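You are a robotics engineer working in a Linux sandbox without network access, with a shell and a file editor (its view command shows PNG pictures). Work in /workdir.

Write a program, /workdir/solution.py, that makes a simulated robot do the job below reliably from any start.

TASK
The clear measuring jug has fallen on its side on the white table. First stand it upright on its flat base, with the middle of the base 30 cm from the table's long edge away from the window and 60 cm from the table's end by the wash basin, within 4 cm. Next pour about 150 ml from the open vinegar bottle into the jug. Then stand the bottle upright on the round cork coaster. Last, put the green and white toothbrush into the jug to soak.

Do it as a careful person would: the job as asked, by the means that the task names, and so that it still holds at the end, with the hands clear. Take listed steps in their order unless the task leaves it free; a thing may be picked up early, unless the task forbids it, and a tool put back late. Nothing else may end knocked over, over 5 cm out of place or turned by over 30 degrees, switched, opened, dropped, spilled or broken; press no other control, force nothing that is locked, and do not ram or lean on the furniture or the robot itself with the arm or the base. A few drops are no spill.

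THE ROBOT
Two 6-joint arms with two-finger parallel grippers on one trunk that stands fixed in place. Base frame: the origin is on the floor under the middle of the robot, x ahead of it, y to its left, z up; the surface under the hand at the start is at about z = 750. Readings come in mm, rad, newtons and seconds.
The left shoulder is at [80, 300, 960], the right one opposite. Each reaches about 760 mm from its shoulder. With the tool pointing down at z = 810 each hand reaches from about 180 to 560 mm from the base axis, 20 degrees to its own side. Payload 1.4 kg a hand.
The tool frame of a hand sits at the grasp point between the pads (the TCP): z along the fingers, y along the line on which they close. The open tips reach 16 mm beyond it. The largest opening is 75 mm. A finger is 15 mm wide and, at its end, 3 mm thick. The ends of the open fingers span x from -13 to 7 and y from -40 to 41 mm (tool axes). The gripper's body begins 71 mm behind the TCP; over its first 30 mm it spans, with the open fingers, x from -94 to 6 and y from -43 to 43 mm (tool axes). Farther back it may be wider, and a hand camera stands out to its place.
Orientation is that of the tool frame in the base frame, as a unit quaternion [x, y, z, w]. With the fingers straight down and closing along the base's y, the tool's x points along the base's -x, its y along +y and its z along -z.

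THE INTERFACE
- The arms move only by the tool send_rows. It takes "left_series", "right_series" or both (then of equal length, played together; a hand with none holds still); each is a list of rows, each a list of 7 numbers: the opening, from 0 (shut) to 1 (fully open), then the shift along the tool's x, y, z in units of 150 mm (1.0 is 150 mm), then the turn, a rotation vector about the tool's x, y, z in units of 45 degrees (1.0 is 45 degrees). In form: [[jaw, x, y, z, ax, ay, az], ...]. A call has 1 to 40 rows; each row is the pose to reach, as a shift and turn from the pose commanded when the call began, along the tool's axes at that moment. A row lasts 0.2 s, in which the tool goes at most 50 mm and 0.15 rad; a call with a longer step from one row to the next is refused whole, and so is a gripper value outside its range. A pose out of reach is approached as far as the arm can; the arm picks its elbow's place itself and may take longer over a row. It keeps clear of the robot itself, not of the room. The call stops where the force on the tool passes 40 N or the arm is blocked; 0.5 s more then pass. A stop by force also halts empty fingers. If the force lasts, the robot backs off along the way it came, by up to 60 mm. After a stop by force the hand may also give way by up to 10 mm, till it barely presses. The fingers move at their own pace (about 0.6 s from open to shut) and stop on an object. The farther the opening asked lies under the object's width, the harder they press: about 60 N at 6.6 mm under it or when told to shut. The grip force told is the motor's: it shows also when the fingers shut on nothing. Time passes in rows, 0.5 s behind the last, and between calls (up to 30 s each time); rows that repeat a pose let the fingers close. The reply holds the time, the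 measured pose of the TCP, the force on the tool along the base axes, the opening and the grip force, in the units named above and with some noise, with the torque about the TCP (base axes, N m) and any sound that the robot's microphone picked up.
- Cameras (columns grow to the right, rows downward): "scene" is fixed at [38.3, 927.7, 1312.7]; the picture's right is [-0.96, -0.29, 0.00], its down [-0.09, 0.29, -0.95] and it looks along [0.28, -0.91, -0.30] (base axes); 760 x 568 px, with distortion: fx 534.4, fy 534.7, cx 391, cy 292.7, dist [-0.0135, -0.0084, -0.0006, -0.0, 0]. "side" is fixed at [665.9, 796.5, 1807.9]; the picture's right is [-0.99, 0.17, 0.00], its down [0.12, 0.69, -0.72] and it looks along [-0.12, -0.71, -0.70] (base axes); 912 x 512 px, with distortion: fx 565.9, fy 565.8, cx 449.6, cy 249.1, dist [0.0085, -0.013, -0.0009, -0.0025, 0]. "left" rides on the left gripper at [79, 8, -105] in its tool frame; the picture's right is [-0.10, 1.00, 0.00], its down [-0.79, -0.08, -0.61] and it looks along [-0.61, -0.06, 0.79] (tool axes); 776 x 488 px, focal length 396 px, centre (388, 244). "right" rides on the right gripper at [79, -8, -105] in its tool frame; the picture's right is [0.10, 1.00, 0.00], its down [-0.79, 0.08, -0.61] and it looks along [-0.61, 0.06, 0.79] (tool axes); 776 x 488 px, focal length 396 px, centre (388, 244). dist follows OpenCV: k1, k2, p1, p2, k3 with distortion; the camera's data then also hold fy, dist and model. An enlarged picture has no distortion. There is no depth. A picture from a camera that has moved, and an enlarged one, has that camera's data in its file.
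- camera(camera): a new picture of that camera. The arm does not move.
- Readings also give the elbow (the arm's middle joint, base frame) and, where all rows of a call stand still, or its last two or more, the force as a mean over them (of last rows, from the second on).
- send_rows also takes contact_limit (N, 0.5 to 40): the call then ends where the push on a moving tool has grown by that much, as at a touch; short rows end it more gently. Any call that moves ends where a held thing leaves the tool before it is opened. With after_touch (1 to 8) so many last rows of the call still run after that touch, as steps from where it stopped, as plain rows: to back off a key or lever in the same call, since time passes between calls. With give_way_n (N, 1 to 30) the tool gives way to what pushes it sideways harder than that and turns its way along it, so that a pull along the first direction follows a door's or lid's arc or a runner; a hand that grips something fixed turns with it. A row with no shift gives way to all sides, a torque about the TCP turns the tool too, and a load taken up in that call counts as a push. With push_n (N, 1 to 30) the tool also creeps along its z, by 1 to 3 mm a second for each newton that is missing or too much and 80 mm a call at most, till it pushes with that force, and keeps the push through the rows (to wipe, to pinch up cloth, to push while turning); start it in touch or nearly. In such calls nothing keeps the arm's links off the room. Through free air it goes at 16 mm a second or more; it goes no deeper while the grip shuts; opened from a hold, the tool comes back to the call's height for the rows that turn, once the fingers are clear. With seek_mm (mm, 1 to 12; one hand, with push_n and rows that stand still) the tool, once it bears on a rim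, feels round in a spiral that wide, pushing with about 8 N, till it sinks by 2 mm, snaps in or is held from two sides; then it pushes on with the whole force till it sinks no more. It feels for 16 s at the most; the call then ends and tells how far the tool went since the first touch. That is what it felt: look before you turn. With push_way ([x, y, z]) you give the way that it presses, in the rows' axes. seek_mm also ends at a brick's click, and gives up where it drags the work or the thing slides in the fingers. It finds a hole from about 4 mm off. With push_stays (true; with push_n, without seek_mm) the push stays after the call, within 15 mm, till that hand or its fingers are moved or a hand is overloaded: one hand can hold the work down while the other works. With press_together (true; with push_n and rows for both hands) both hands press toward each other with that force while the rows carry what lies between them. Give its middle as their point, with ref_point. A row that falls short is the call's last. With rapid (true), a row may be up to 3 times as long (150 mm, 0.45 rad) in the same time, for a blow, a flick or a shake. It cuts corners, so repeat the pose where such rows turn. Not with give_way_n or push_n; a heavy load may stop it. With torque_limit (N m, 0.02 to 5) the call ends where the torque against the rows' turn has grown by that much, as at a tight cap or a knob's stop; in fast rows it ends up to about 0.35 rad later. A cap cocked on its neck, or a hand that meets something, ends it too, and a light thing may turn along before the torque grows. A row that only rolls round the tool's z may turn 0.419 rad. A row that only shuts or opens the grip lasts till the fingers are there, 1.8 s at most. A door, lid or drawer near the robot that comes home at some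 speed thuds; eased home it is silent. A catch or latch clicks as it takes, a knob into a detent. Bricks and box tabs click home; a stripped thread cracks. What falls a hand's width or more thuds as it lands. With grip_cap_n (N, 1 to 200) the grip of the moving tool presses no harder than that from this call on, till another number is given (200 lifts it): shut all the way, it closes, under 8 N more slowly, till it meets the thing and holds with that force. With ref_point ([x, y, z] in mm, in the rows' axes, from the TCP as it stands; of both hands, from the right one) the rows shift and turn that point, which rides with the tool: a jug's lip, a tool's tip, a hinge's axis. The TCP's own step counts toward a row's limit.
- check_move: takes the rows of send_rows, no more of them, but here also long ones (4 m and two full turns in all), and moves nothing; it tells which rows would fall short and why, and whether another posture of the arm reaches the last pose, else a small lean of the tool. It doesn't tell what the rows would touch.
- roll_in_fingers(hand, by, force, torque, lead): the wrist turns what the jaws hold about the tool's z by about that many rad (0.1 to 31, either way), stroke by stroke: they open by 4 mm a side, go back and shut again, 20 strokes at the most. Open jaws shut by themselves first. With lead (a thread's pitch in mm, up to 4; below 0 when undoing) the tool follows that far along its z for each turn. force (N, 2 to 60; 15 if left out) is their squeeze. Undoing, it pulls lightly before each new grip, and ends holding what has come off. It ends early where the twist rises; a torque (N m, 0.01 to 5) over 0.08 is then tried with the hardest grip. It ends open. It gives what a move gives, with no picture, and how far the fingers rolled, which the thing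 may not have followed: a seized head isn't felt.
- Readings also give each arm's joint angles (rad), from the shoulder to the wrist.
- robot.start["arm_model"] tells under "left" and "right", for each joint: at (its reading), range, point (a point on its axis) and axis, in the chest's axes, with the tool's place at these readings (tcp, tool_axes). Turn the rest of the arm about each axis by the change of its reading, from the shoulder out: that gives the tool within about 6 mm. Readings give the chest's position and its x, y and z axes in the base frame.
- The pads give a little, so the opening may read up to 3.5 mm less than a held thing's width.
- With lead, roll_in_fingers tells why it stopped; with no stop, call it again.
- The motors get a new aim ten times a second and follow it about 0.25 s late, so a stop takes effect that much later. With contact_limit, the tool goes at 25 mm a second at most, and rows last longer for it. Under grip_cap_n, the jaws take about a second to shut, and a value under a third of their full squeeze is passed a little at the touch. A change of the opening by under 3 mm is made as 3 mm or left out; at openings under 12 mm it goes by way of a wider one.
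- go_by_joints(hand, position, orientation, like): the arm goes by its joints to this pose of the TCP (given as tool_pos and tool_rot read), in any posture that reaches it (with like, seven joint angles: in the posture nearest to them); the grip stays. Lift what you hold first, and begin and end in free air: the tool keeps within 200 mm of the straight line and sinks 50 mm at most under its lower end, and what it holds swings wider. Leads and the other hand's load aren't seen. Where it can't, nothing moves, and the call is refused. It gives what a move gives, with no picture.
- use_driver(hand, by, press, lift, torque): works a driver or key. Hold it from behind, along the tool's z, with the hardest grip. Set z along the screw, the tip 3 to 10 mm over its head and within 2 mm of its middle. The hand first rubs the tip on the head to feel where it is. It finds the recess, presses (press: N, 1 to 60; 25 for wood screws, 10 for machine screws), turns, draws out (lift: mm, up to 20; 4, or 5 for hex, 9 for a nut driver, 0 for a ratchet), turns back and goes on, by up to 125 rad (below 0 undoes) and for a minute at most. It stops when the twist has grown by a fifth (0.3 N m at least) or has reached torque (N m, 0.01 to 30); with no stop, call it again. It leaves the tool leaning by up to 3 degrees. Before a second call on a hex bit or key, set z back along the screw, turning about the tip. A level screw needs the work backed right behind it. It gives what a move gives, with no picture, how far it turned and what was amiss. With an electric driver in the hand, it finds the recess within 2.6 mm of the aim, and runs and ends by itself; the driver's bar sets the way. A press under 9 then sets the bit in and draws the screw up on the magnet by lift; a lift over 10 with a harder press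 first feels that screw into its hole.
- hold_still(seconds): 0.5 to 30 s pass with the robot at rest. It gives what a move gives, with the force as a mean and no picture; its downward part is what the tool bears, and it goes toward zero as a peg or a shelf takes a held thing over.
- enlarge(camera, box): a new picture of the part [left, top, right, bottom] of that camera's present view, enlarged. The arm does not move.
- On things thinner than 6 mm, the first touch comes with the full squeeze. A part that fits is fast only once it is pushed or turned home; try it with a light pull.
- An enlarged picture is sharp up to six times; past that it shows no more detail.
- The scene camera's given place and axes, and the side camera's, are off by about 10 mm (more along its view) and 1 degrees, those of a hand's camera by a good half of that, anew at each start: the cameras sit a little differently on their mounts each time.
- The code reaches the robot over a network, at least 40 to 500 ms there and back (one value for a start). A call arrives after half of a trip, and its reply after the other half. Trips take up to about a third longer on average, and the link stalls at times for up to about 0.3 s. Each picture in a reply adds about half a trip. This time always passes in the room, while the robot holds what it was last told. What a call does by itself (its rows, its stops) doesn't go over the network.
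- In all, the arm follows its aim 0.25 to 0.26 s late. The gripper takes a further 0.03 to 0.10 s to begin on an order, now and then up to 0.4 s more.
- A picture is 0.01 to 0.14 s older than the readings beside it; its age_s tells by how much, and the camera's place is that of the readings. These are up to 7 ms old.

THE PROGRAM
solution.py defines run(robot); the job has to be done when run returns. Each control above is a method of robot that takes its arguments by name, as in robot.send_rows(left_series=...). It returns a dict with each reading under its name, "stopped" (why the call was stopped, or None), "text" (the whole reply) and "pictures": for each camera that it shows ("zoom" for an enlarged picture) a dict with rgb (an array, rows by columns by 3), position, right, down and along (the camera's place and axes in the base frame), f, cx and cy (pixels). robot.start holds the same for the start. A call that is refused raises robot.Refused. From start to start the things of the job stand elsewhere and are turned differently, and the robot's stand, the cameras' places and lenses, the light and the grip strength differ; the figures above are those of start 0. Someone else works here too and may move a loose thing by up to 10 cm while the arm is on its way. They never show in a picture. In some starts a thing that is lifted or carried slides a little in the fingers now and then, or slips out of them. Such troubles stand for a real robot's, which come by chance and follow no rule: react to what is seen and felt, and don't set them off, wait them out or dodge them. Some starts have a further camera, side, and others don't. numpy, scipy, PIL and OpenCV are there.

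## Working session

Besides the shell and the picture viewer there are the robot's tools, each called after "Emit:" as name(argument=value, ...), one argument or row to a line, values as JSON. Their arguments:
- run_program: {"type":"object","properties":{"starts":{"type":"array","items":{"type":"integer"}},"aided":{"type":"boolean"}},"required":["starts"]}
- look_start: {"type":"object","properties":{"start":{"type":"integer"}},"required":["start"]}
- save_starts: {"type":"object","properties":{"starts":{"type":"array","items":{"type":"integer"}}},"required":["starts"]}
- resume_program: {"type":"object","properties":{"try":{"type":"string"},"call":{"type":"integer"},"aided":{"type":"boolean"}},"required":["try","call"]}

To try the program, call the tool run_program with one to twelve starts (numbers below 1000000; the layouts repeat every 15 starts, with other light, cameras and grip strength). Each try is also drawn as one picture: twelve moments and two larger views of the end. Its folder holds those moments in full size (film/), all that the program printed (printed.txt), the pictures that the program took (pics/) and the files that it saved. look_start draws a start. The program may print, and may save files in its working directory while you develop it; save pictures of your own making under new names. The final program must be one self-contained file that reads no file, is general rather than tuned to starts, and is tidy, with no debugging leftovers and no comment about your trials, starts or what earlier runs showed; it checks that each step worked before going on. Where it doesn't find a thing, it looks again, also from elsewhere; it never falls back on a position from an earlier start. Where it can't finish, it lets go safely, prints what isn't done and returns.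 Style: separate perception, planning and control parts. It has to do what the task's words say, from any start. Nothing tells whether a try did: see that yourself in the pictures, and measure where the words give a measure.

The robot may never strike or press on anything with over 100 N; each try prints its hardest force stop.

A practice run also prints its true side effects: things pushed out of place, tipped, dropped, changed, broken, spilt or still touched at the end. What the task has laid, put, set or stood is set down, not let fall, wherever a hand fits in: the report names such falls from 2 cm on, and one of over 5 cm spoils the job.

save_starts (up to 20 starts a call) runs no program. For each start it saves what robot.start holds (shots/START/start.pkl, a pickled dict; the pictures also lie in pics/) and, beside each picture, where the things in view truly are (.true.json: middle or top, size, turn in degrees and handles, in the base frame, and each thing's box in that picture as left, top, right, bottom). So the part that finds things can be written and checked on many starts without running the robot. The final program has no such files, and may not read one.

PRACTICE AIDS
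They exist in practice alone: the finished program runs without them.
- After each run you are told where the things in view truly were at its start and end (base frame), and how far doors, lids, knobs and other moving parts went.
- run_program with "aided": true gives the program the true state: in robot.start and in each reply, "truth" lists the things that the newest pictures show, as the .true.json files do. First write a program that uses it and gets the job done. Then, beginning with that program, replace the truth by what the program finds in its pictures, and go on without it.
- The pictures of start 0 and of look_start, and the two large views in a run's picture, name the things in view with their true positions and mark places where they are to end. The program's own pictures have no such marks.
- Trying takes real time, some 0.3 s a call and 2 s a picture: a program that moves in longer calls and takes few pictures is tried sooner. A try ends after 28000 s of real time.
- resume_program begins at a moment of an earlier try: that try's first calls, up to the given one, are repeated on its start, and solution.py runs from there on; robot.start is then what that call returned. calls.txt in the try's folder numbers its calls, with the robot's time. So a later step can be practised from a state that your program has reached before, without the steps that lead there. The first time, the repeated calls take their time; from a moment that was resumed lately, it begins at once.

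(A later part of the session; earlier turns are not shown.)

```bash
cd /workdir; ls runs/045_start138; cat runs/045_start138/printed.txt; cat runs/045_start138/calls.txt | head -400 | cut -c1-200 | tail -n +1 | wc -l; ls runs/045_start138/pics | grep png | tr '\n' ' '
```

```text
calls.txt
film
film.png
pics
printed.txt
solution.py
Trouble: the coaster is no longer where it was
Trouble: the bottle is nowhere to be seen
Trouble: the bottle is nowhere to be seen
Trouble: the bottle is nowhere to be seen
Trouble: the bottle is nowhere to be seen
Trouble: the bottle is nowhere to be seen
Not done: the bottle is not on the coaster
Not done: the toothbrush is not in the jug
Not done: the amount of vinegar is off
The jug holds about 0 ml.
400
000_left.png 000_right.png 000_scene.png 000_side.png 015_left.png 018_left.png 022_left.png 028_left.png 032_left.png 035_left.png 039_left.png 043_left.png 048_right.png 052_right.png 055_right.png 059_right.png 062_right.png 066_right.png 069_right.png 076_left.png 079_left.png 087_left.png 094_right.png 097_left.png 110_left.png 114_left.png 119_left.png 122_left.png 129_left.png 135_right.png 139_right.png 141_zoom.png 143_zoom.png 145_zoom.png 148_zoom.png 150_zoom.png 152_zoom.png 154_zoom.png 156_zoom.png 158_zoom.png 161_zoom.png 163_zoom.png 165_zoom.png 167_zoom.png 169_zoom.png 171_zoom.png 174_zoom.png 176_zoom.png 179_zoom.png 188_right.png 191_left.png 193_left.png 199_right.png 205_right.png 213_right.png 215_left.png 230_left.png 235_left.png 239_left.png 245_right.png 249_right.png 253_right.png 257_right.png 262_right.png 266_right.png 270_right.png 276_left.png 280_left.png 285_left.png 289_left.png 294_right.png 299_right.png 303_right.png 307_right.png 313_left.png 317_left.png 321_left.png 325_left.png 332_left.png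 336_left.png 340_left.png 344_left.png 349_left.png 354_right.png 359_right.png 364_right.png 368_right.png 372_right.png 376_right.png 381_right.png 386_left.png 390_left.png 394_left.png 399_left.png 404_right.png 408_right.png 412_right.png 417_right.png 422_left.png 426_left.png 430_left.png 435_left.png 441_left.png 445_left.png 449_left.png 454_left.png 458_left.png 463_right.png 468_right.png 473_right.png 477_right.png 481_right.png 485_right.png 489_right.png 495_left.png 499_left.png 503_left.png 507_left.png 513_right.png 517_right.png 521_right.png 525_right.png 530_left.png 535_left.png 539_left.png 543_left.png 549_left.png 553_left.png 557_left.png 562_left.png 566_left.png 571_right.png 576_right.png 580_right.png 584_right.png 589_right.png 593_right.png 597_right.png 602_left.png 606_left.png 610_left.png 615_left.png 620_right.png 624_right.png 628_right.png 632_right.png 637_left.png 642_left.png 646_left.png 650_left.png 656_left.png 660_left.png 664_left.png 668_left.png 673_left.png 678_right.png 683_right.png 687_right.png 691_right.png 695_right.png 700_right.png 704_right.png 709_left.png 713_left.png 717_left.png 721_left.png 726_right.png 731_right.png 735_right.png 739_right.png 744_left.png 748_left.png 752_left.png 756_left.png 
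```

```bash
cd /workdir; cat src/e_job.py
```

```text
# ======================================================================================
# Skills: looking, taking and setting down, each checked by the cameras
# ======================================================================================

FINDERS = {"jug": find_jug, "bottle": find_bottle, "coaster": find_coaster, "sprayer": find_sprayer,
           "brush": find_brush}
OUTLINES = {"jug": jug_outline, "bottle": bottle_outline, "brush": brush_outline, "coaster": coaster_outline}
MIDDLES = {"jug": (0, 0, 72), "bottle": (0, 0, 110), "brush": (-30, 0, 0), "coaster": (0, 0, 0)}
SEARCH_PLACES = [(x, y, TABLE_Z) for y in (-120, 160, -380, 420) for x in (320, 520)]


class Skills:
    def __init__(self, robot):
        self.calibration, self.scene = make_calibration(robot.start), Scene()
        self.arms = {side: Arm(robot, side, self.calibration) for side in SIDES}
        self.eyes = Eyes(robot, self.arms, self.calibration, self.scene)
        self.fresh = []                           # views taken since a hand last came near a thing
        self.origins = {}                         # the pose from which each thing was taken
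        self.doubts = collections.Counter()       # how often a close look has missed each thing
        self.failures = collections.defaultdict(list)      # the poses at which each thing could not be taken
        self.regrasps = collections.Counter()     # how often each thing was set down for a better grasp

    # ---- moving about ----

    def other(self, arm):
        return self.arms[SIDES[1 - SIDES.index(arm.side)]]

    def holder(self, name):
        return next((arm for arm in self.arms.values() if arm.holds == name), None)

    def space(self, arm, without=(), opening=None, extra=(), alone=False, kg=0.0):
        """The arm's free space. With an opening: for its bare hand. Alone: as if the other arm were parked."""
        other = self.other(arm)
        if other.holds:
            self.scene[other.holds] = other.pose @ other.held
        clouds = self.scene.clouds(without=(arm.holds, "coaster", *without)) + list(extra)
        clouds += [self.scene.ceiling(name, self.scene.sought[name]) for name in self.scene.lost_tall() if not opening]
        load = apply(arm.held, Scene.SHAPES[arm.holds].points(14.0)) if arm.holds and not opening else None
        space = Space(arm, other, PARKED if alone else other.q, clouds, self.scene.limits(),
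                      opening or max(arm.opening, arm.grip * MAX_OPENING), load, kg or arm.load)
        return space.rolled(np.sign(arm.q[5])) if arm.holds == "bottle" and camera_is_up(inverse(arm.held)) else space

    def working_space(self, arm, name):
        """The space in which the arm's work with a thing is planned."""
        loose = (name,) if self.scene.brush_in_jug() else (name, "brush")
        return self.space(arm, loose, HANDLING[name].opening, alone=True, kg=HANDLING[name].mass)

    def go(self, arm, postures, speed=1.0):
        """Take the arm to the first of the postures that it has a way to. Returns its index, or None."""
        space = self.space(arm)
        level = arm.holds in ("bottle", "jug") and tilt_of(arm.pose @ arm.held) < 0.5
        for margin in (28.0, 16.0):
            for k, q in enumerate(postures):
                path = space.route(arm.q, q, arm.held[:3, 2] if level else None, margin, tries=300)
                if path is not None:
                    arm.travel(path, speed * (1 if margin > 20 else 0.6))
                    return k
        return None

    def reach(self, arm, tools, speed=1.0):
        """Go to the first of the tool poses that there is a way to, with the other arm out of the way."""
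        self.park(self.other(arm))
        k = self.go(arm, arm.kinematics.inverse(np.array(tools))[0], speed) if len(tools) else None
        if k is None:
            raise Trouble(f"the {arm.side} arm finds no free way")
        return k

    def park(self, arm):
        if not arm.holds and np.abs(arm.q - PARKED).max() > 0.15:
            arm.grip = 1.0
            self.go(arm, [PARKED, PARKED + [0, -0.2, -0.2, 0, 0, 0]])

    def rise(self, arm, height, speed=0.5):
        way = way_up(self.space(arm, opening=None if arm.holds else max(arm.opening, 1.0)), arm.pose, height)
        if len(way) > 1:
            arm.run(way, speed)

    def withdraw(self, arm, back=60.0):
        """Leave the things as the hand came: an empty one backs off, and then it goes up over them."""
        hand = hand_spheres(arm.side, arm.opening)
        lowest = (apply(arm.pose, hand[:, :3])[:, 2] - hand[:, 3]).min() - TABLE_Z
        if arm.holds:
            lowest = min(lowest, apply(arm.pose @ arm.held, Scene.SHAPES[arm.holds].points(20))[:, 2].min() - TABLE_Z)
        elif lowest < Bottle.HEIGHT:
            space, way = self.space(arm, opening=max(arm.opening, 1.0)), backed(arm.pose, np.linspace(0, back, 7))
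            q, slack = arm.kinematics.inverse(way)
            gaps = space.clearance(q, low=100)
            way = way[np.cumprod((slack >= min(0.02, slack[0])) & (gaps > min(10, gaps[0]) - 6)) > 0]
            if len(way) > 1:
                arm.run(way, 0.3)
        tallest = max([Scene.SHAPES[name].HEIGHT for name in self.scene.lost_tall()], default=100)
        if lowest < tallest + 15:
            self.rise(arm, tallest + 25 - lowest)

    # ---- looking ----

    def view_from(self, arm, points, eye, extra=()):
        """Look at the points from about the eye. Returns the view, or None if the arm cannot get there."""
        arm.grip = 1.0
        postures = viewing_postures(self.space(arm, extra=extra), self.calibration.mount(arm.side), arm.q, points, eye)
        if self.go(arm, postures[:20:5]) is None:
            return None
        arm.rest()
        return self.eyes.look(arm)

    def side_view(self, arm, points, tools, away=290.0, high=130.0):
        """A view by the other hand, from where it is out of the way of this arm's coming tool poses."""
        helper, middle = self.other(arm), points.mean(0)
        postures = arm.kinematics.inverse(tools)[0]
        swept = skin(*arm_spheres(arm.kinematics, hand_spheres(arm.side, MAX_OPENING), postures))
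        toward = unit((helper.kinematics.base - middle) * [1, 1, 0])
        return self.view_from(helper, points, middle + away * toward + high * UP, extra=[with_sag(swept, arm.load)])

    def views_of(self, place):
        """New views of a place on the table from several sides, one after the other, by the free arms."""
        place = np.r_[place[:2], TABLE_Z + 40]
        points = place + np.vstack([circle(90, -40, 8), circle(50, 110, 4)])
        free = [arm for arm in self.arms.values() if not arm.holds]
        for arm in sorted(free, key=lambda a: np.linalg.norm(a.kinematics.base - place)):
            self.park(self.other(arm))
            toward = unit((arm.kinematics.base - place) * [1, 1, 0])
            for angle, away in ((0.8, 190), (-0.8, 190), (0, 60)):
                eye = place + about(2, angle) @ toward * away + 340 * UP
                view = self.view_from(arm, points, eye, extra=[self.scene.ceiling("bottle", place) - 20 * UP])
                if view is not None:
                    self.fresh = self.fresh[-7:] + [view]
                    yield view

    def find(self, name, views, near=None):
        """Look for a thing in these views, the wider round a place if it is known to have moved, and note it."""
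        scene = self.scene
        views = views if near is None else viewing(views, np.r_[near[:2], TABLE_Z + 40], 80)
        if len(views) > 1:
            if name == "brush" and scene["jug"] is not None and is_upright(scene["jug"]):
                scene[name] = find_dipped_brush(views, scene["jug"])
            if name in scene.sought:
                T = FINDERS[name](views, scene.area(near, 190.0 if name in scene.poses else 290.0))
                if T is not None and self.is_credible(name, views, T):
                    scene[name] = T
        if name not in scene.sought: print("  found", name, np.round(scene[name][:3, 3]), len(views), name in OUTLINES and round(confidence(views, OUTLINES[name], scene[name]), 2))  # DEBUG
        return name not in scene.sought

    def is_credible(self, name, views, T):
        """Not where taking the thing has failed three times; and the clear jug, at a new place, only if well seen."""
        if sum(distance(T, tried) < 160 for tried in self.failures[name]) >= 3:
            return False
        if name != "jug" or name in self.scene.poses and distance(T, self.scene[name]) < 30:
            return True
        return confidence(views, jug_outline, T) > np.interp(len(views), [4, 8], [0.25, 0.19])

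    def locate(self, name):
        """Find a thing: first round the place where it was, then with both hands free, then anywhere."""
        near = self.scene.sought[name]
        if near is not None and (self.find(name, self.fresh, near) or
                                 any(self.find(name, self.fresh, near) for _ in self.views_of(near))):
            return
        self.scene.lose(name)
        for arm in self.arms.values():
            if arm.holds:
                return self.put_aside(arm)
        for place in np.array(SEARCH_PLACES):
            if any(self.find(name, self.fresh, place) for _ in itertools.islice(self.views_of(place), 2)):
                return
        self.failures[name].clear()
        raise Trouble(f"the {name} is nowhere to be seen")

    def recheck(self, name, views):
        """Fit the pose of a thing on the table to close views; Lost if it is not about where it was."""
        T, outline = self.scene[name], OUTLINES[name]
        spread = [0, 0, 0, 2.2, 4, 2] if name == "bottle" else [0, 0, 0.04, 4, 4, 0]
        axes = about(2, np.arctan2(*(T[:3, 3] - views[0].position)[1::-1]))
        found = fit_outline(views, outline, T, spread, MIDDLES[name], (3, 2, 1.4, 1, 0.7, 0, 0), axes, trust=0.012)
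        support, seen = agreement(views, outline, found)
        print("  recheck", name, np.round(found[:3, 3] - T[:3, 3], 1), round(support, 2), round(seen, 2))  # DEBUG
        if seen < 0.2:
            return
        if name == "brush":
            lead, allowed = -head_lead(views, found), 0.03
        else:
            lead, allowed = rival_lead(views, jug_body if name == "jug" else outline, found, MIDDLES[name]), 0.14
        print("  lead", round(lead, 3))  # DEBUG
        strictness = 0.8 ** self.doubts[name]
        if support < 0.27 * strictness or lead * strictness > allowed or distance(found, T) > 20:
            self.doubts[name] += 1
            self.scene.lose(name)
            raise Lost(f"the {name} is no longer where it was")
        self.scene[name] = slide_to_grip(views, found) if name == "brush" else found

    def check_hold(self, arm, views):
        """Fit the held thing's pose in the hand, where it may have slid; Lost if the hand does not hold it."""
        name, outline, tool = arm.holds, OUTLINES[arm.holds], arm.pose
        least, most = HANDLING[name].held
        if least <= arm.opening <= most:
            watched = any(view.side != arm.side for view in views)
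            T = fit_hold(views, outline, tool, arm.held, tries=3 * (watched or name == "jug" and arm.opening > 2))
            support, swung = agreement(views, outline, T)[0], np.linalg.norm(turn_of(inverse(tool @ arm.held) @ T))
            change = inverse(tool) @ T @ inverse(arm.held); print("  hold", name, watched, np.round(change[:3, 3]), np.round(np.degrees(turn_of(change))), round(support, 2), arm.opening)  # DEBUG
            if (watched or name == "jug" and swung > 0.22) and support > 0.3:       # the own camera shows no depth
                arm.held = inverse(tool) @ (slide_to_grip(views, T) if name == "brush" else T)
            if arm.opening > 2 or support > 0.3:
                return
        self.open_hand(arm, tool @ arm.held)
        self.scene.lose(name)
        raise Lost(f"the {name} is not in the hand")

    # ---- taking and setting down ----

    def choose(self, name, plan):
        """The arm with the best options for taking a thing, and those options."""
        plans = [(arm, plan(self.working_space(arm, name), self.scene)) for arm in self.arms.values()]
        print("  plans", name, [round(float(best_rating(o)), 2) for _, o in plans])  # DEBUG
        return max(plans, key=lambda choice: best_rating(choice[1]))

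    def take(self, name, arm, options):
        """Grasp a thing by the first option that the arm has a way to, and lift it."""
        handling, thing = HANDLING[name], self.scene[name]
        self.failures[name].append(thing)
        if not options:
            raise Trouble(f"no hand can take the {name} as it lies")
        arm.grip, self.fresh, self.origins[name] = handling.opening / MAX_OPENING, [], thing
        grasp = options[self.reach(arm, [backed(thing @ grasp, handling.standoffs[:1])[0] for _, grasp in options])][1]
        for standoff in handling.standoffs:
            arm.move_to(backed(thing @ grasp, [standoff])[0], within=3.0)
            view = self.eyes.look(arm)
            self.recheck(name, [view])
            thing = view.as_felt(self.scene[name])
        arm.move_to(thing @ grasp, speed=0.2, within=2.0 + handling.press / 2)
        if handling.press:
            arm.slide(shift(-handling.press * UP) @ thing @ grasp, speed=0.1)
        arm.set_grip(0, rows=6)
        arm.holds, arm.held = name, inverse(grasp)
        if handling.held[0] <= arm.opening <= handling.held[1]:
            arm.bear(handling.mass + (self.scene.vinegar / 1000 if name == "jug" else 0))
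            self.rise(arm, handling.lift, 0.3)
            arm.learn()
        self.check_hold(arm, [self.eyes.look(arm, tie=False)])
        self.failures[name].clear()
        return arm

    def open_hand(self, arm, T):
        """Let go of the held thing, which is then at T."""
        self.scene[arm.holds], opening = T, HANDLING[arm.holds].opening
        arm.holds, arm.held = None, None
        if arm.load:
            arm.bear(0.0)
        arm.set_grip(opening, rows=5)

    def watch_held(self, arm, goal, also=()):
        """Views of the held thing over its goal, by the other hand from the side and by its own camera."""
        tool = goal @ inverse(arm.held)
        points = np.vstack([apply(arm.pose @ arm.held, Scene.SHAPES[arm.holds].points(70)), *also])
        side = self.side_view(arm, points, np.concatenate([backed(tool, (0, 45, 90)), raised(tool, (60, 120))]))
        return [self.eyes.look(arm, tie=False)] + ([side] if side else [])

    def set_down(self, arm, goals, liking=1.0, onto=None):
        """Carry the held thing over the best goal that the arm has a way to, lower it there and let go."""
        options = plan_set_down(self.working_space(arm, arm.holds), arm.holds, goals, inverse(arm.held), liking)
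        goal = options[self.reach(arm, [raised(goal @ inverse(arm.held), [50])[0] for _, goal in options], 0.6)][1]
        arm.move_to(raised(goal @ inverse(arm.held), [35])[0], within=6.0)
< truncated lines 260-269 >
...t(onto)

    def leave(self, arm, T):
        """Let go and draw the hand away; the thing then has to be seen again to count as there."""
        name, self.fresh = arm.holds, []
        self.open_hand(arm, T)
        arm.slide(backed(arm.pose, HANDLING[name].standoffs[1:])[0], speed=0.25)
        self.withdraw(arm, 30.0)
        self.scene.doubt(name)

    def places_aside(self, name, origin, rate=None):
        """Poses and their liking for a thing round its origin; with a rating of places, where it is handy to take."""
        textures = [view.texture for view in self.calibration.views if view.texture]
        goals, liking = resting_goals(self.scene, name, origin, textures)
        if rate and len(goals):
            self.regrasps[name] += 1
            if self.regrasps[name] > 3:
                raise Trouble(f"there is no good way to hold the {name}")
            handy = [rate(self.working_space(arm, name), self.scene, goals) for arm in self.arms.values()]
            liking = np.minimum(liking, np.max(handy, axis=0))
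        if not (liking > 0).any():
            raise Trouble(f"there is no room to set the {name} down")
        return goals[liking > 0], liking[liking > 0]

    def put_aside(self, arm, rate=None):
        """Set the held thing down about where it came from."""
        self.set_down(arm, *self.places_aside(arm.holds, self.origins[arm.holds], rate))

    def lower(self, arm):
        """Take the held thing straight down until something bears it, and let go."""
        lowest = apply(arm.pose @ arm.held, Scene.SHAPES[arm.holds].points(20))[:, 2].min()
        arm.follow(between(arm.pose, shift((TABLE_Z - lowest) * UP) @ arm.pose, 12), 0.15)
        self.leave(arm, arm.pose @ arm.held)


# ======================================================================================
# The job
# ======================================================================================

# postures for the first look round; together they show each part of the table from several sides
SURVEY = {"left": [(-0.67, -0.35, 1.79, 1.31, 1.46, 1.77), (-0.60, -0.18, 1.75, 1.39, 1.02, 1.90),
                   (-0.95, -0.36, 1.85, 1.40, 1.10, 1.64), (0.89, -0.11, 1.52, 1.34, 1.62, -0.55),
                   (1.08, -0.14, 1.57, 1.05, 1.98, -1.89), (0.73, -0.36, 1.80, 1.40, 2.32, -1.87),
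                   (0.24, -0.19, 1.86, 1.18, 2.44, -1.29), (0.35, -0.11, 1.43, 1.38, 1.77, -0.59)],
          "right": [(0.03, -0.34, 1.73, 1.38, 1.37, 1.29), (-0.30, -0.31, 1.71, 1.40, 1.13, 1.79),
                    (0.46, -0.31, 1.97, 0.71, 0.81, 1.81), (0.41, -0.23, 1.70, 1.40, 2.34, -0.58),
                    (-0.08, -0.51, 1.98, 1.18, 2.03, -1.41), (0.81, 0.00, 1.29, 1.38, 1.90, -1.90),
                    (0.89, -0.17, 1.52, 1.35, 2.19, -1.79)]}
EDGE_PLACES = [(250, 560), (480, 600), (230, 200), (230, -100)]


class Job(Skills):
    """The steps of the task. Whatever does not hold is done next, so a step that has come undone is done again."""

    def __init__(self, robot):
        super().__init__(robot)
        self.robot = robot
        self.poured = self.confirmed = False
        self.setbacks = 0                     # since a step was last done
        self.placings = collections.Counter()

    def leave_start(self):
        """Draw the shut hands back and up, clear of whatever stands near them."""
        for arm in self.arms.values():
            arm.set_grip(0, rows=3)
            arm.slide(shift([-40, 0, 12]) @ arm.pose, 0.5)
            arm.slide(shift([0, 0, 105]) @ arm.pose, 0.6)
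            arm.grip = 1.0
            arm.travel(np.linspace(arm.q, PARKED, 20))

    def survey(self):
        """Look round with both hands, calibrate on these pictures, and find the table's corner and the things."""
        calibration, scene, views = self.calibration, self.scene, []
        if not calibration.views:
            self.leave_start()
        for side, arm in self.arms.items():
            own = [self.eyes.look(arm, tie=False) for q in SURVEY[side] if self.go(arm, [np.array(q)]) is not None]
            self.park(arm)
            tips = find_fingertips(own) if len(own) > 3 else None
            if tips is not None:
                calibration.fingertips[side] = own[0], tips
            views += own
        calibration.register((60, 15))
        more = (view for place in EDGE_PLACES for view in itertools.islice(self.views_of(np.array(place)), 2))
        while (corner := find_table_corner(views)) is None:
            views.append(next(more, None))
            if views[-1] is None:
                raise Trouble("the table's edges are not to be made out")
        scene.corner = corner
        for name in FINDERS:
            self.find(name, views)
        if "sprayer" in scene.sought:
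            with contextlib.suppress(Trouble):
                self.locate("sprayer")
            scene.sought.pop("sprayer", None)

    def place(self, arm, *goals, **options):
        """Set the held thing down at its place; by the third time it need not be quite so near."""
        name = arm.holds
        self.set_down(arm, *goals, **options)
        self.placings[name] += 1
        if self.placings[name] > 2:
            self.scene.accepted.add(name)

    def stand_jug(self):
        """Take the jug to its place; where no grasp serves for that, first to a place where it is handier."""
        arm, (goals, liking) = self.holder("jug"), jug_goals(self.scene)
        if arm is None:
            arm, options = self.choose("jug", functools.partial(plan_jug, goals=goals, liking=liking))
            if not options:
                goals, liking = self.places_aside("jug", self.scene["jug"], rate_jug_places)
                arm, options = self.choose("jug", functools.partial(plan_jug, goals=goals, liking=liking))
                return self.set_down(self.take("jug", arm, options), goals, liking)
            self.take("jug", arm, options)
        self.scene.lose("brush")
        self.place(arm, goals, liking)

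    def take_bottle(self, *needs):
        """The arm that holds the bottle, by a grasp that serves for as many of the plans in needs as may be."""
        for count in range(len(needs), -1, -1):
            if not self.holder("bottle"):
                arm, options = self.choose("bottle", functools.partial(plan_bottle, needs=needs[:count]))
                if best_rating(options) > 0.12 or count == 0:
                    self.take("bottle", arm, options)
        return self.holder("bottle")

    def pour(self):
        """Tip the bottle over the jug while the other hand's camera watches the jug and the level in it."""
        self.scene.accepted.add("jug")
        arm, scene = self.take_bottle(plan_pour, plan_coaster), self.scene
        helper, jug = self.other(arm), scene["jug"]
        options = plan_pour(self.working_space(arm, "bottle"), scene, inverse(arm.held))
        if not options:
            return self.put_aside(arm, functools.partial(rate_bottle_places, needs=[plan_pour]))
        pour = options[self.reach(arm, [p.poses(jug, [0])[0] @ inverse(arm.held) for _, p in options], 0.6)][1]
        arm.learn()

        def tip(degrees, speed):
            now = np.degrees(tilt_of(arm.pose @ arm.held))
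            arm.run(pour.poses(jug, np.linspace(now, degrees, 16)) @ inverse(arm.held), speed)
            arm.learn()

        foot = apply(jug, lathe([0, 30], [52, 54], 30))
        neck = apply(pour.poses(jug, [40])[0], np.outer([120, 180, 230], UP))
        shown = np.vstack([foot, apply(jug, circle(Jug.RIM_RADIUS, Jug.HEIGHT, 5)), neck])
        view = self.side_view(arm, shown, pour.poses(jug, np.arange(0, 101, 10)) @ inverse(arm.held), 290.0, 100.0)
        if view is None or view.sees(foot).mean() < 0.7:
            raise Trouble("there is no place from which to watch the pour")
        self.recheck("jug", [view])
        if not scene.jug_in_place():
            return
        try:
            jug = scene["jug"]
            tip(40, 0.4)
            view = self.eyes.look(helper, tie=False)
            self.recheck("jug", [view])
            self.check_hold(arm, [view])
            pour = Pour(inverse(arm.held), pour.spin, pour.way)
            tip(Dose.FIRST, 0.3)
            self.dose(arm, tip, lambda: self.eyes.enlarge(view, apply(jug, lathe([0, 45], [55, 55], 20))))
        finally:
            if arm.holds:
                tip(0, 0.5)

    def dose(self, arm, tip, picture):
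        """Pour in small steps; stop, let the level settle, and top up if it is short."""
        scene = self.scene
        gauge, dose, known = Gauge(picture(), scene["jug"]), Dose(scene.vinegar), scene.vinegar

        def level():
            amount = gauge.read(picture(), known)
            if amount is None:
                scene.lose("jug")
                raise Lost("the jug has gone from under the bottle")
            return amount

        print("  gauge", round(gauge.support, 2), gauge.floor)  # DEBUG
        while scene.vinegar < AMOUNT_ML - 12 and dose.tilt <= Dose.LAST:
            dose.restart(scene.vinegar)
            while not dose.complete:
                began = arm.reply["time_s"]
                dose.advance()
                tip(dose.tilt, 0.2)
                reading = level()
                dose.note(reading, arm.reply["time_s"] - began)
                scene.vinegar = dose.amount
                print("%.1f:%.0f/%.0f/%.1fs" % (dose.tilt, reading, dose.pending, arm.reply["time_s"] - began), end=" ")  # DEBUG
            tip(dose.tilt - 12, 0.5)
            arm.wait(2.0)
            scene.vinegar = level() or dose.amount
            print("\n  settled", round(scene.vinegar), "load %.2f" % arm.load)  # DEBUG
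        self.poured = True

    def put_bottle(self):
        arm = self.take_bottle(plan_coaster)
        if not plan_coaster(self.working_space(arm, "bottle"), self.scene, inverse(arm.held)):
            return self.put_aside(arm, functools.partial(rate_bottle_places, needs=[plan_coaster]))
        self.place(arm, coaster_goals(self.scene), onto="coaster")

    def soak_brush(self):
        """Take the brush by its end, if need be after laying it down anew, and lower it into the jug head first."""
        arm, scene = self.holder("brush"), self.scene
        scene.accepted.add("bottle")
        if arm is None:
            arm, options = self.choose("brush", plan_brush)
            if best_rating(options) < (0 if self.regrasps["brush"] else 0.3):
                return self.put_aside(self.take("brush", *self.choose("brush", plan_brush_move)), rate_brush_places)
            self.take("brush", arm, options)
        options = plan_dip(self.working_space(arm, "brush"), scene, inverse(arm.held))
        over = shift((Jug.HEIGHT + 25) * UP)
        goal = options[self.reach(arm, [over @ goal @ inverse(arm.held) for _, goal in options], 0.7)][1]
        views, before = self.watch_held(arm, goal, [apply(scene["jug"], Jug.points(90))]), scene["jug"]
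        self.check_hold(arm, views)
        self.recheck("jug", views)
        if scene.jug_in_place():
            goal = shift((scene["jug"] - before)[:3, 3]) @ goal
            arm.move_to(over @ goal @ inverse(arm.held), speed=0.3, within=3.0)
            arm.move_to(goal @ inverse(arm.held), speed=0.3, within=3.0)
            self.leave(arm, goal)
            scene.doubt("jug")

    def undone(self):
        """The steps that do not hold, in their order: the thing to take, how to do it, and what is amiss."""
        scene = self.scene
        steps = [(scene.jug_in_place(), "jug", self.stand_jug, "the jug is not in its place"),
                 (self.poured, None, self.pour, "the vinegar is not poured"),
                 (scene.bottle_on_coaster(), "bottle", self.put_bottle, "the bottle is not on the coaster"),
                 (scene.brush_in_jug(), "brush", self.soak_brush, "the toothbrush is not in the jug")]
        return [(name or "bottle", do, amiss) for holds, name, do, amiss in steps
                if not holds or name in scene.sought or name and self.holder(name)]

    def advance(self):
        """Do what is needed next. False once the whole job has been seen to hold."""
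        scene = self.scene
        if scene.corner is None:
            self.survey()
        for name in ("jug", "bottle", "coaster", "brush"):
            if name in scene.sought and (name != "brush" or name in self.origins or self.undone()[0][0] == name):
                self.locate(name)
                return True
        if not self.undone():
            if self.confirmed:
                return False
            scene.doubt("jug", "bottle", "coaster", "brush")
            self.confirmed = True
            return True
        name, do, _ = self.undone()[0]
        busy = [arm for arm in self.arms.values() if arm.holds and (arm.holds != name or self.setbacks > 1)]
        self.confirmed = False
        self.put_aside(busy[0]) if busy else do()
        self.setbacks = 0
        return True

    def recover(self, trouble):
        """Feel and see what the hands still hold, and take them away from the things."""
        for arm in self.arms.values():
            if arm.holds:
                with contextlib.suppress(Lost):
                    self.check_hold(arm, [self.eyes.look(arm, tie=False)])
            self.withdraw(arm)
        self.fresh = []
        if not isinstance(trouble, Lost):
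            self.setbacks += 1
            if isinstance(trouble, Stopped) or not any(arm.holds for arm in self.arms.values()):
                self.scene.doubt(*(name for name in OUTLINES if not self.holder(name)))

    def work(self):
        troubles, last = collections.Counter(), None
        for _ in range(90):
            try:
                if last:
                    self.recover(last)
                last = None
                if not self.advance():
                    return
            except (Trouble, self.robot.Refused) as trouble:
                print("Trouble:", trouble)
                last = trouble
                troubles[str(trouble)] += 1
                if troubles[str(trouble)] > 4 or sum(troubles.values()) > 14:
                    return

    def finish(self):
        """Leave nothing in the hands, take them clear of the table, and tell what is not done."""
        for arm in self.arms.values():
            for step in (self.put_aside, self.put_aside, self.lower):
                with contextlib.suppress(Trouble, self.robot.Refused):
                    if arm.holds:
                        step(arm)
        for arm in self.arms.values():
            with contextlib.suppress(Trouble, self.robot.Refused):
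                self.withdraw(arm)
                self.park(arm)
        for _, _, amiss in self.undone():
            print("Not done:", amiss)
        if self.poured and abs(self.scene.vinegar - AMOUNT_ML) > 25:
            print("Not done: the amount of vinegar is off")
        print(f"The jug holds about {self.scene.vinegar:.0f} ml.")
```

```bash
cd /workdir; sed -n 255,272p src/e_job.py; sed -n 125,232p runs/045_start138/calls.txt | cut -c1-220; cat dev/m1.py
```

```text
    def set_down(self, arm, goals, liking=1.0, onto=None):
        """Carry the held thing over the best goal that the arm has a way to, lower it there and let go."""
        options = plan_set_down(self.working_space(arm, arm.holds), arm.holds, goals, inverse(arm.held), liking)
        goal = options[self.reach(arm, [raised(goal @ inverse(arm.held), [50])[0] for _, goal in options], 0.6)][1]
        arm.move_to(raised(goal @ inverse(arm.held), [35])[0], within=6.0)
        views = self.watch_held(arm, goal, [apply(self.scene[onto], circle(50, 0, 12))] if onto else [])
        self.check_hold(arm, views)
        if onto:
            self.recheck(onto, views)
            goal[:2, 3] = (goal[:2, 3] + self.scene[onto][:2, 3]) / 2       # one flat view is no surer than the rest
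        arm.move_to(raised(goal @ inverse(arm.held), [10])[0], speed=0.3, within=3.0)
        arm.slide(raised(goal @ inverse(arm.held), [-3])[0], speed=0.08)
        print("  down", np.round((arm.pose @ arm.held - goal)[:3, 3], 1), np.degrees(tilt_of(arm.pose @ arm.held)).round(1))  # DEBUG
        self.leave(arm, goal)
        self.scene.doubt(onto)

    def leave(self, arm, T):
        """Let go and draw the hand away; the thing then has to be seen again to count as there."""
125 281.7 s enlarge
126 284.4 s send_rows
127 284.5 s enlarge
128 287.3 s send_rows
129 287.4 s enlarge
130 290.0 s send_rows
131 290.1 s enlarge
132 292.8 s send_rows
133 292.9 s enlarge
134 295.5 s send_rows
135 295.6 s enlarge
136 298.2 s send_rows
137 298.3 s enlarge
138 301.0 s send_rows
139 301.1 s enlarge
140 303.8 s send_rows
141 303.9 s enlarge
142 306.5 s send_rows
143 306.6 s enlarge
144 309.3 s send_rows
145 309.4 s enlarge
146 312.0 s send_rows
147 312.1 s enlarge
148 315.1 s send_rows
149 317.8 s hold_still
150 317.9 s enlarge
151 325.9 s send_rows
152 329.6 s send_rows
153 333.1 s send_rows
154 335.4 s send_rows
155 340.3 s send_rows
156 341.1 s send_rows
157 342.2 s hold_still
158 342.3 s camera
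159 344.6 s hold_still
160 344.8 s camera
161 348.4 s hold_still
162 348.5 s camera
163 352.1 s send_rows
164 354.3 s send_rows
165 357.3 s send_rows
166 358.1 s send_rows
167 359.3 s hold_still
168 359.6 s camera
169 366.2 s send_rows
170 370.6 s send_rows
171 371.4 s send_rows
172 372.5 s hold_still
173 372.6 s camera
174 378.9 s send_rows
175 381.8 s send_rows
176 384.0 s send_rows
177 388.4 s send_rows
178 389.2 s send_rows
179 390.3 s hold_still
180 390.4 s camera
181 393.5 s hold_still
182 393.6 s camera
183 398.4 s send_rows
184 400.6 s send_rows
185 402.9 s send_rows
186 405.1 s send_rows
187 407.6 s send_rows
188 409.2 s send_rows
189 411.1 s send_rows
190 413.9 s send_rows
191 415.9 s send_rows
192 420.0 s send_rows
193 424.0 s send_rows
194 424.8 s send_rows
195 425.9 s hold_still
196 426.0 s camera
197 430.5 s send_rows
198 431.3 s send_rows
199 432.4 s hold_still
200 432.5 s camera
201 437.7 s send_rows
202 438.5 s send_rows
203 439.6 s hold_still
204 439.7 s camera
205 447.0 s send_rows
206 453.0 s send_rows
207 453.8 s send_rows
208 454.9 s hold_still
209 455.1 s camera
210 460.8 s send_rows
211 461.6 s send_rows
212 462.7 s hold_still
213 462.8 s camera
214 467.6 s send_rows
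215 468.4 s send_rows
216 469.5 s hold_still
217 469.6 s camera
218 475.4 s send_rows
219 476.2 s send_rows
220 477.3 s hold_still
221 477.4 s camera
222 484.4 s send_rows
223 485.2 s send_rows
224 486.3 s hold_still
225 486.4 s camera
226 492.9 s send_rows
227 493.7 s send_rows
228 494.8 s hold_still
229 494.9 s camera
230 500.8 s send_rows
231 501.6 s send_rows
232 502.8 s hold_still
import sys, cv2, numpy as np
run=sys.argv[1]; ims=[]
for n in sys.argv[2:]:
    im=cv2.imread(f'runs/{run}/pics/{n}.png') if '/' not in n else cv2.imread(f'runs/{run}/{n}.png')
    im=cv2.resize(im,(776,488)); im=cv2.convertScaleAbs(im,alpha=min(2.0,150/max(1,np.median(im))))
    cv2.putText(im,n,(5,20),0,0.7,(0,255,255),2); ims.append(im)
while len(ims)%2: ims.append(np.zeros_like(ims[0]))
cv2.imwrite('view/a.png',np.vstack([np.hstack(ims[i:i+2]) for i in range(0,len(ims),2)]))
```

View /workdir/runs/045_start138/film.png

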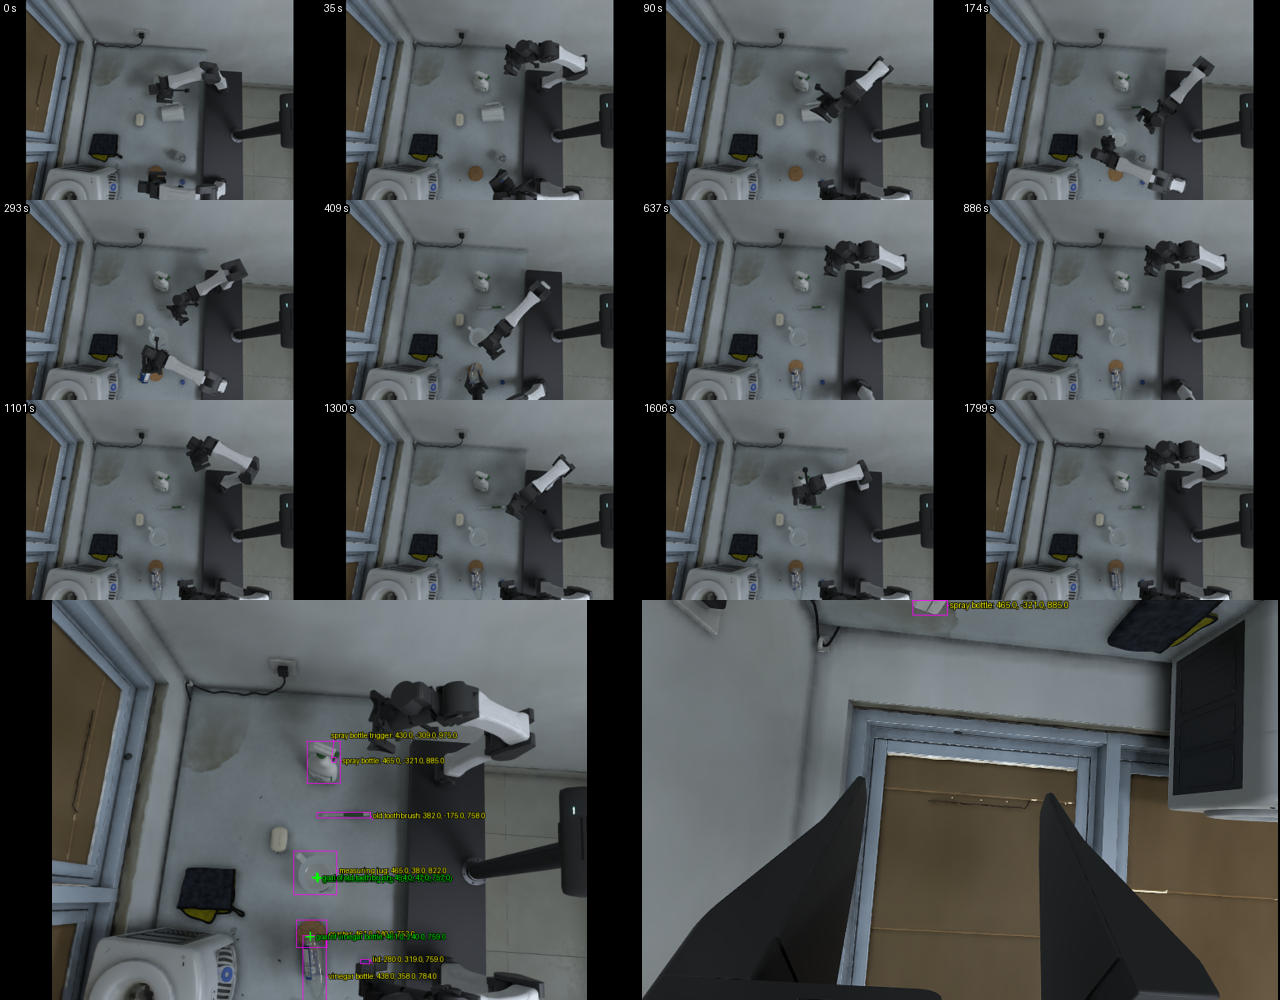

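```bash
cd /workdir; python3 dev/m1.py 045_start138 188_right 191_left 193_left 199_right 205_right 213_right 215_left 230_left; sed -n 85,125p runs/045_start138/calls.txt; ls runs/045_start138/film
```

```text
85 194.9 s send_rows
86 195.7 s send_rows
87 196.8 s hold_still
88 196.9 s camera
89 201.3 s send_rows
90 202.2 s send_rows
91 203.3 s hold_still
92 203.4 s camera
93 217.8 s send_rows
94 219.2 s send_rows
95 220.3 s hold_still
96 220.4 s camera
97 223.4 s send_rows
98 224.5 s hold_still
99 224.6 s camera
100 230.3 s send_rows
101 232.3 s send_rows
102 235.4 s send_rows
103 241.2 s send_rows
104 242.3 s hold_still
105 242.4 s camera
106 247.0 s send_rows
107 250.7 s send_rows
108 251.5 s send_rows
109 252.6 s hold_still
110 252.7 s camera
111 259.5 s send_rows
112 260.6 s hold_still
113 260.7 s camera
114 267.1 s send_rows
115 267.2 s enlarge
116 270.2 s send_rows
117 270.3 s enlarge
118 273.1 s send_rows
119 273.2 s enlarge
120 276.1 s send_rows
121 276.2 s enlarge
122 278.9 s send_rows
123 279.0 s enlarge
124 281.6 s send_rows
125 281.7 s enlarge
00_0s.png
01_35s.png
02_90s.png
03_174s.png
04_293s.png
05_409s.png
06_637s.png
07_886s.png
08_1101s.png
09_1300s.png
10_1606s.png
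11_1799s.png
```

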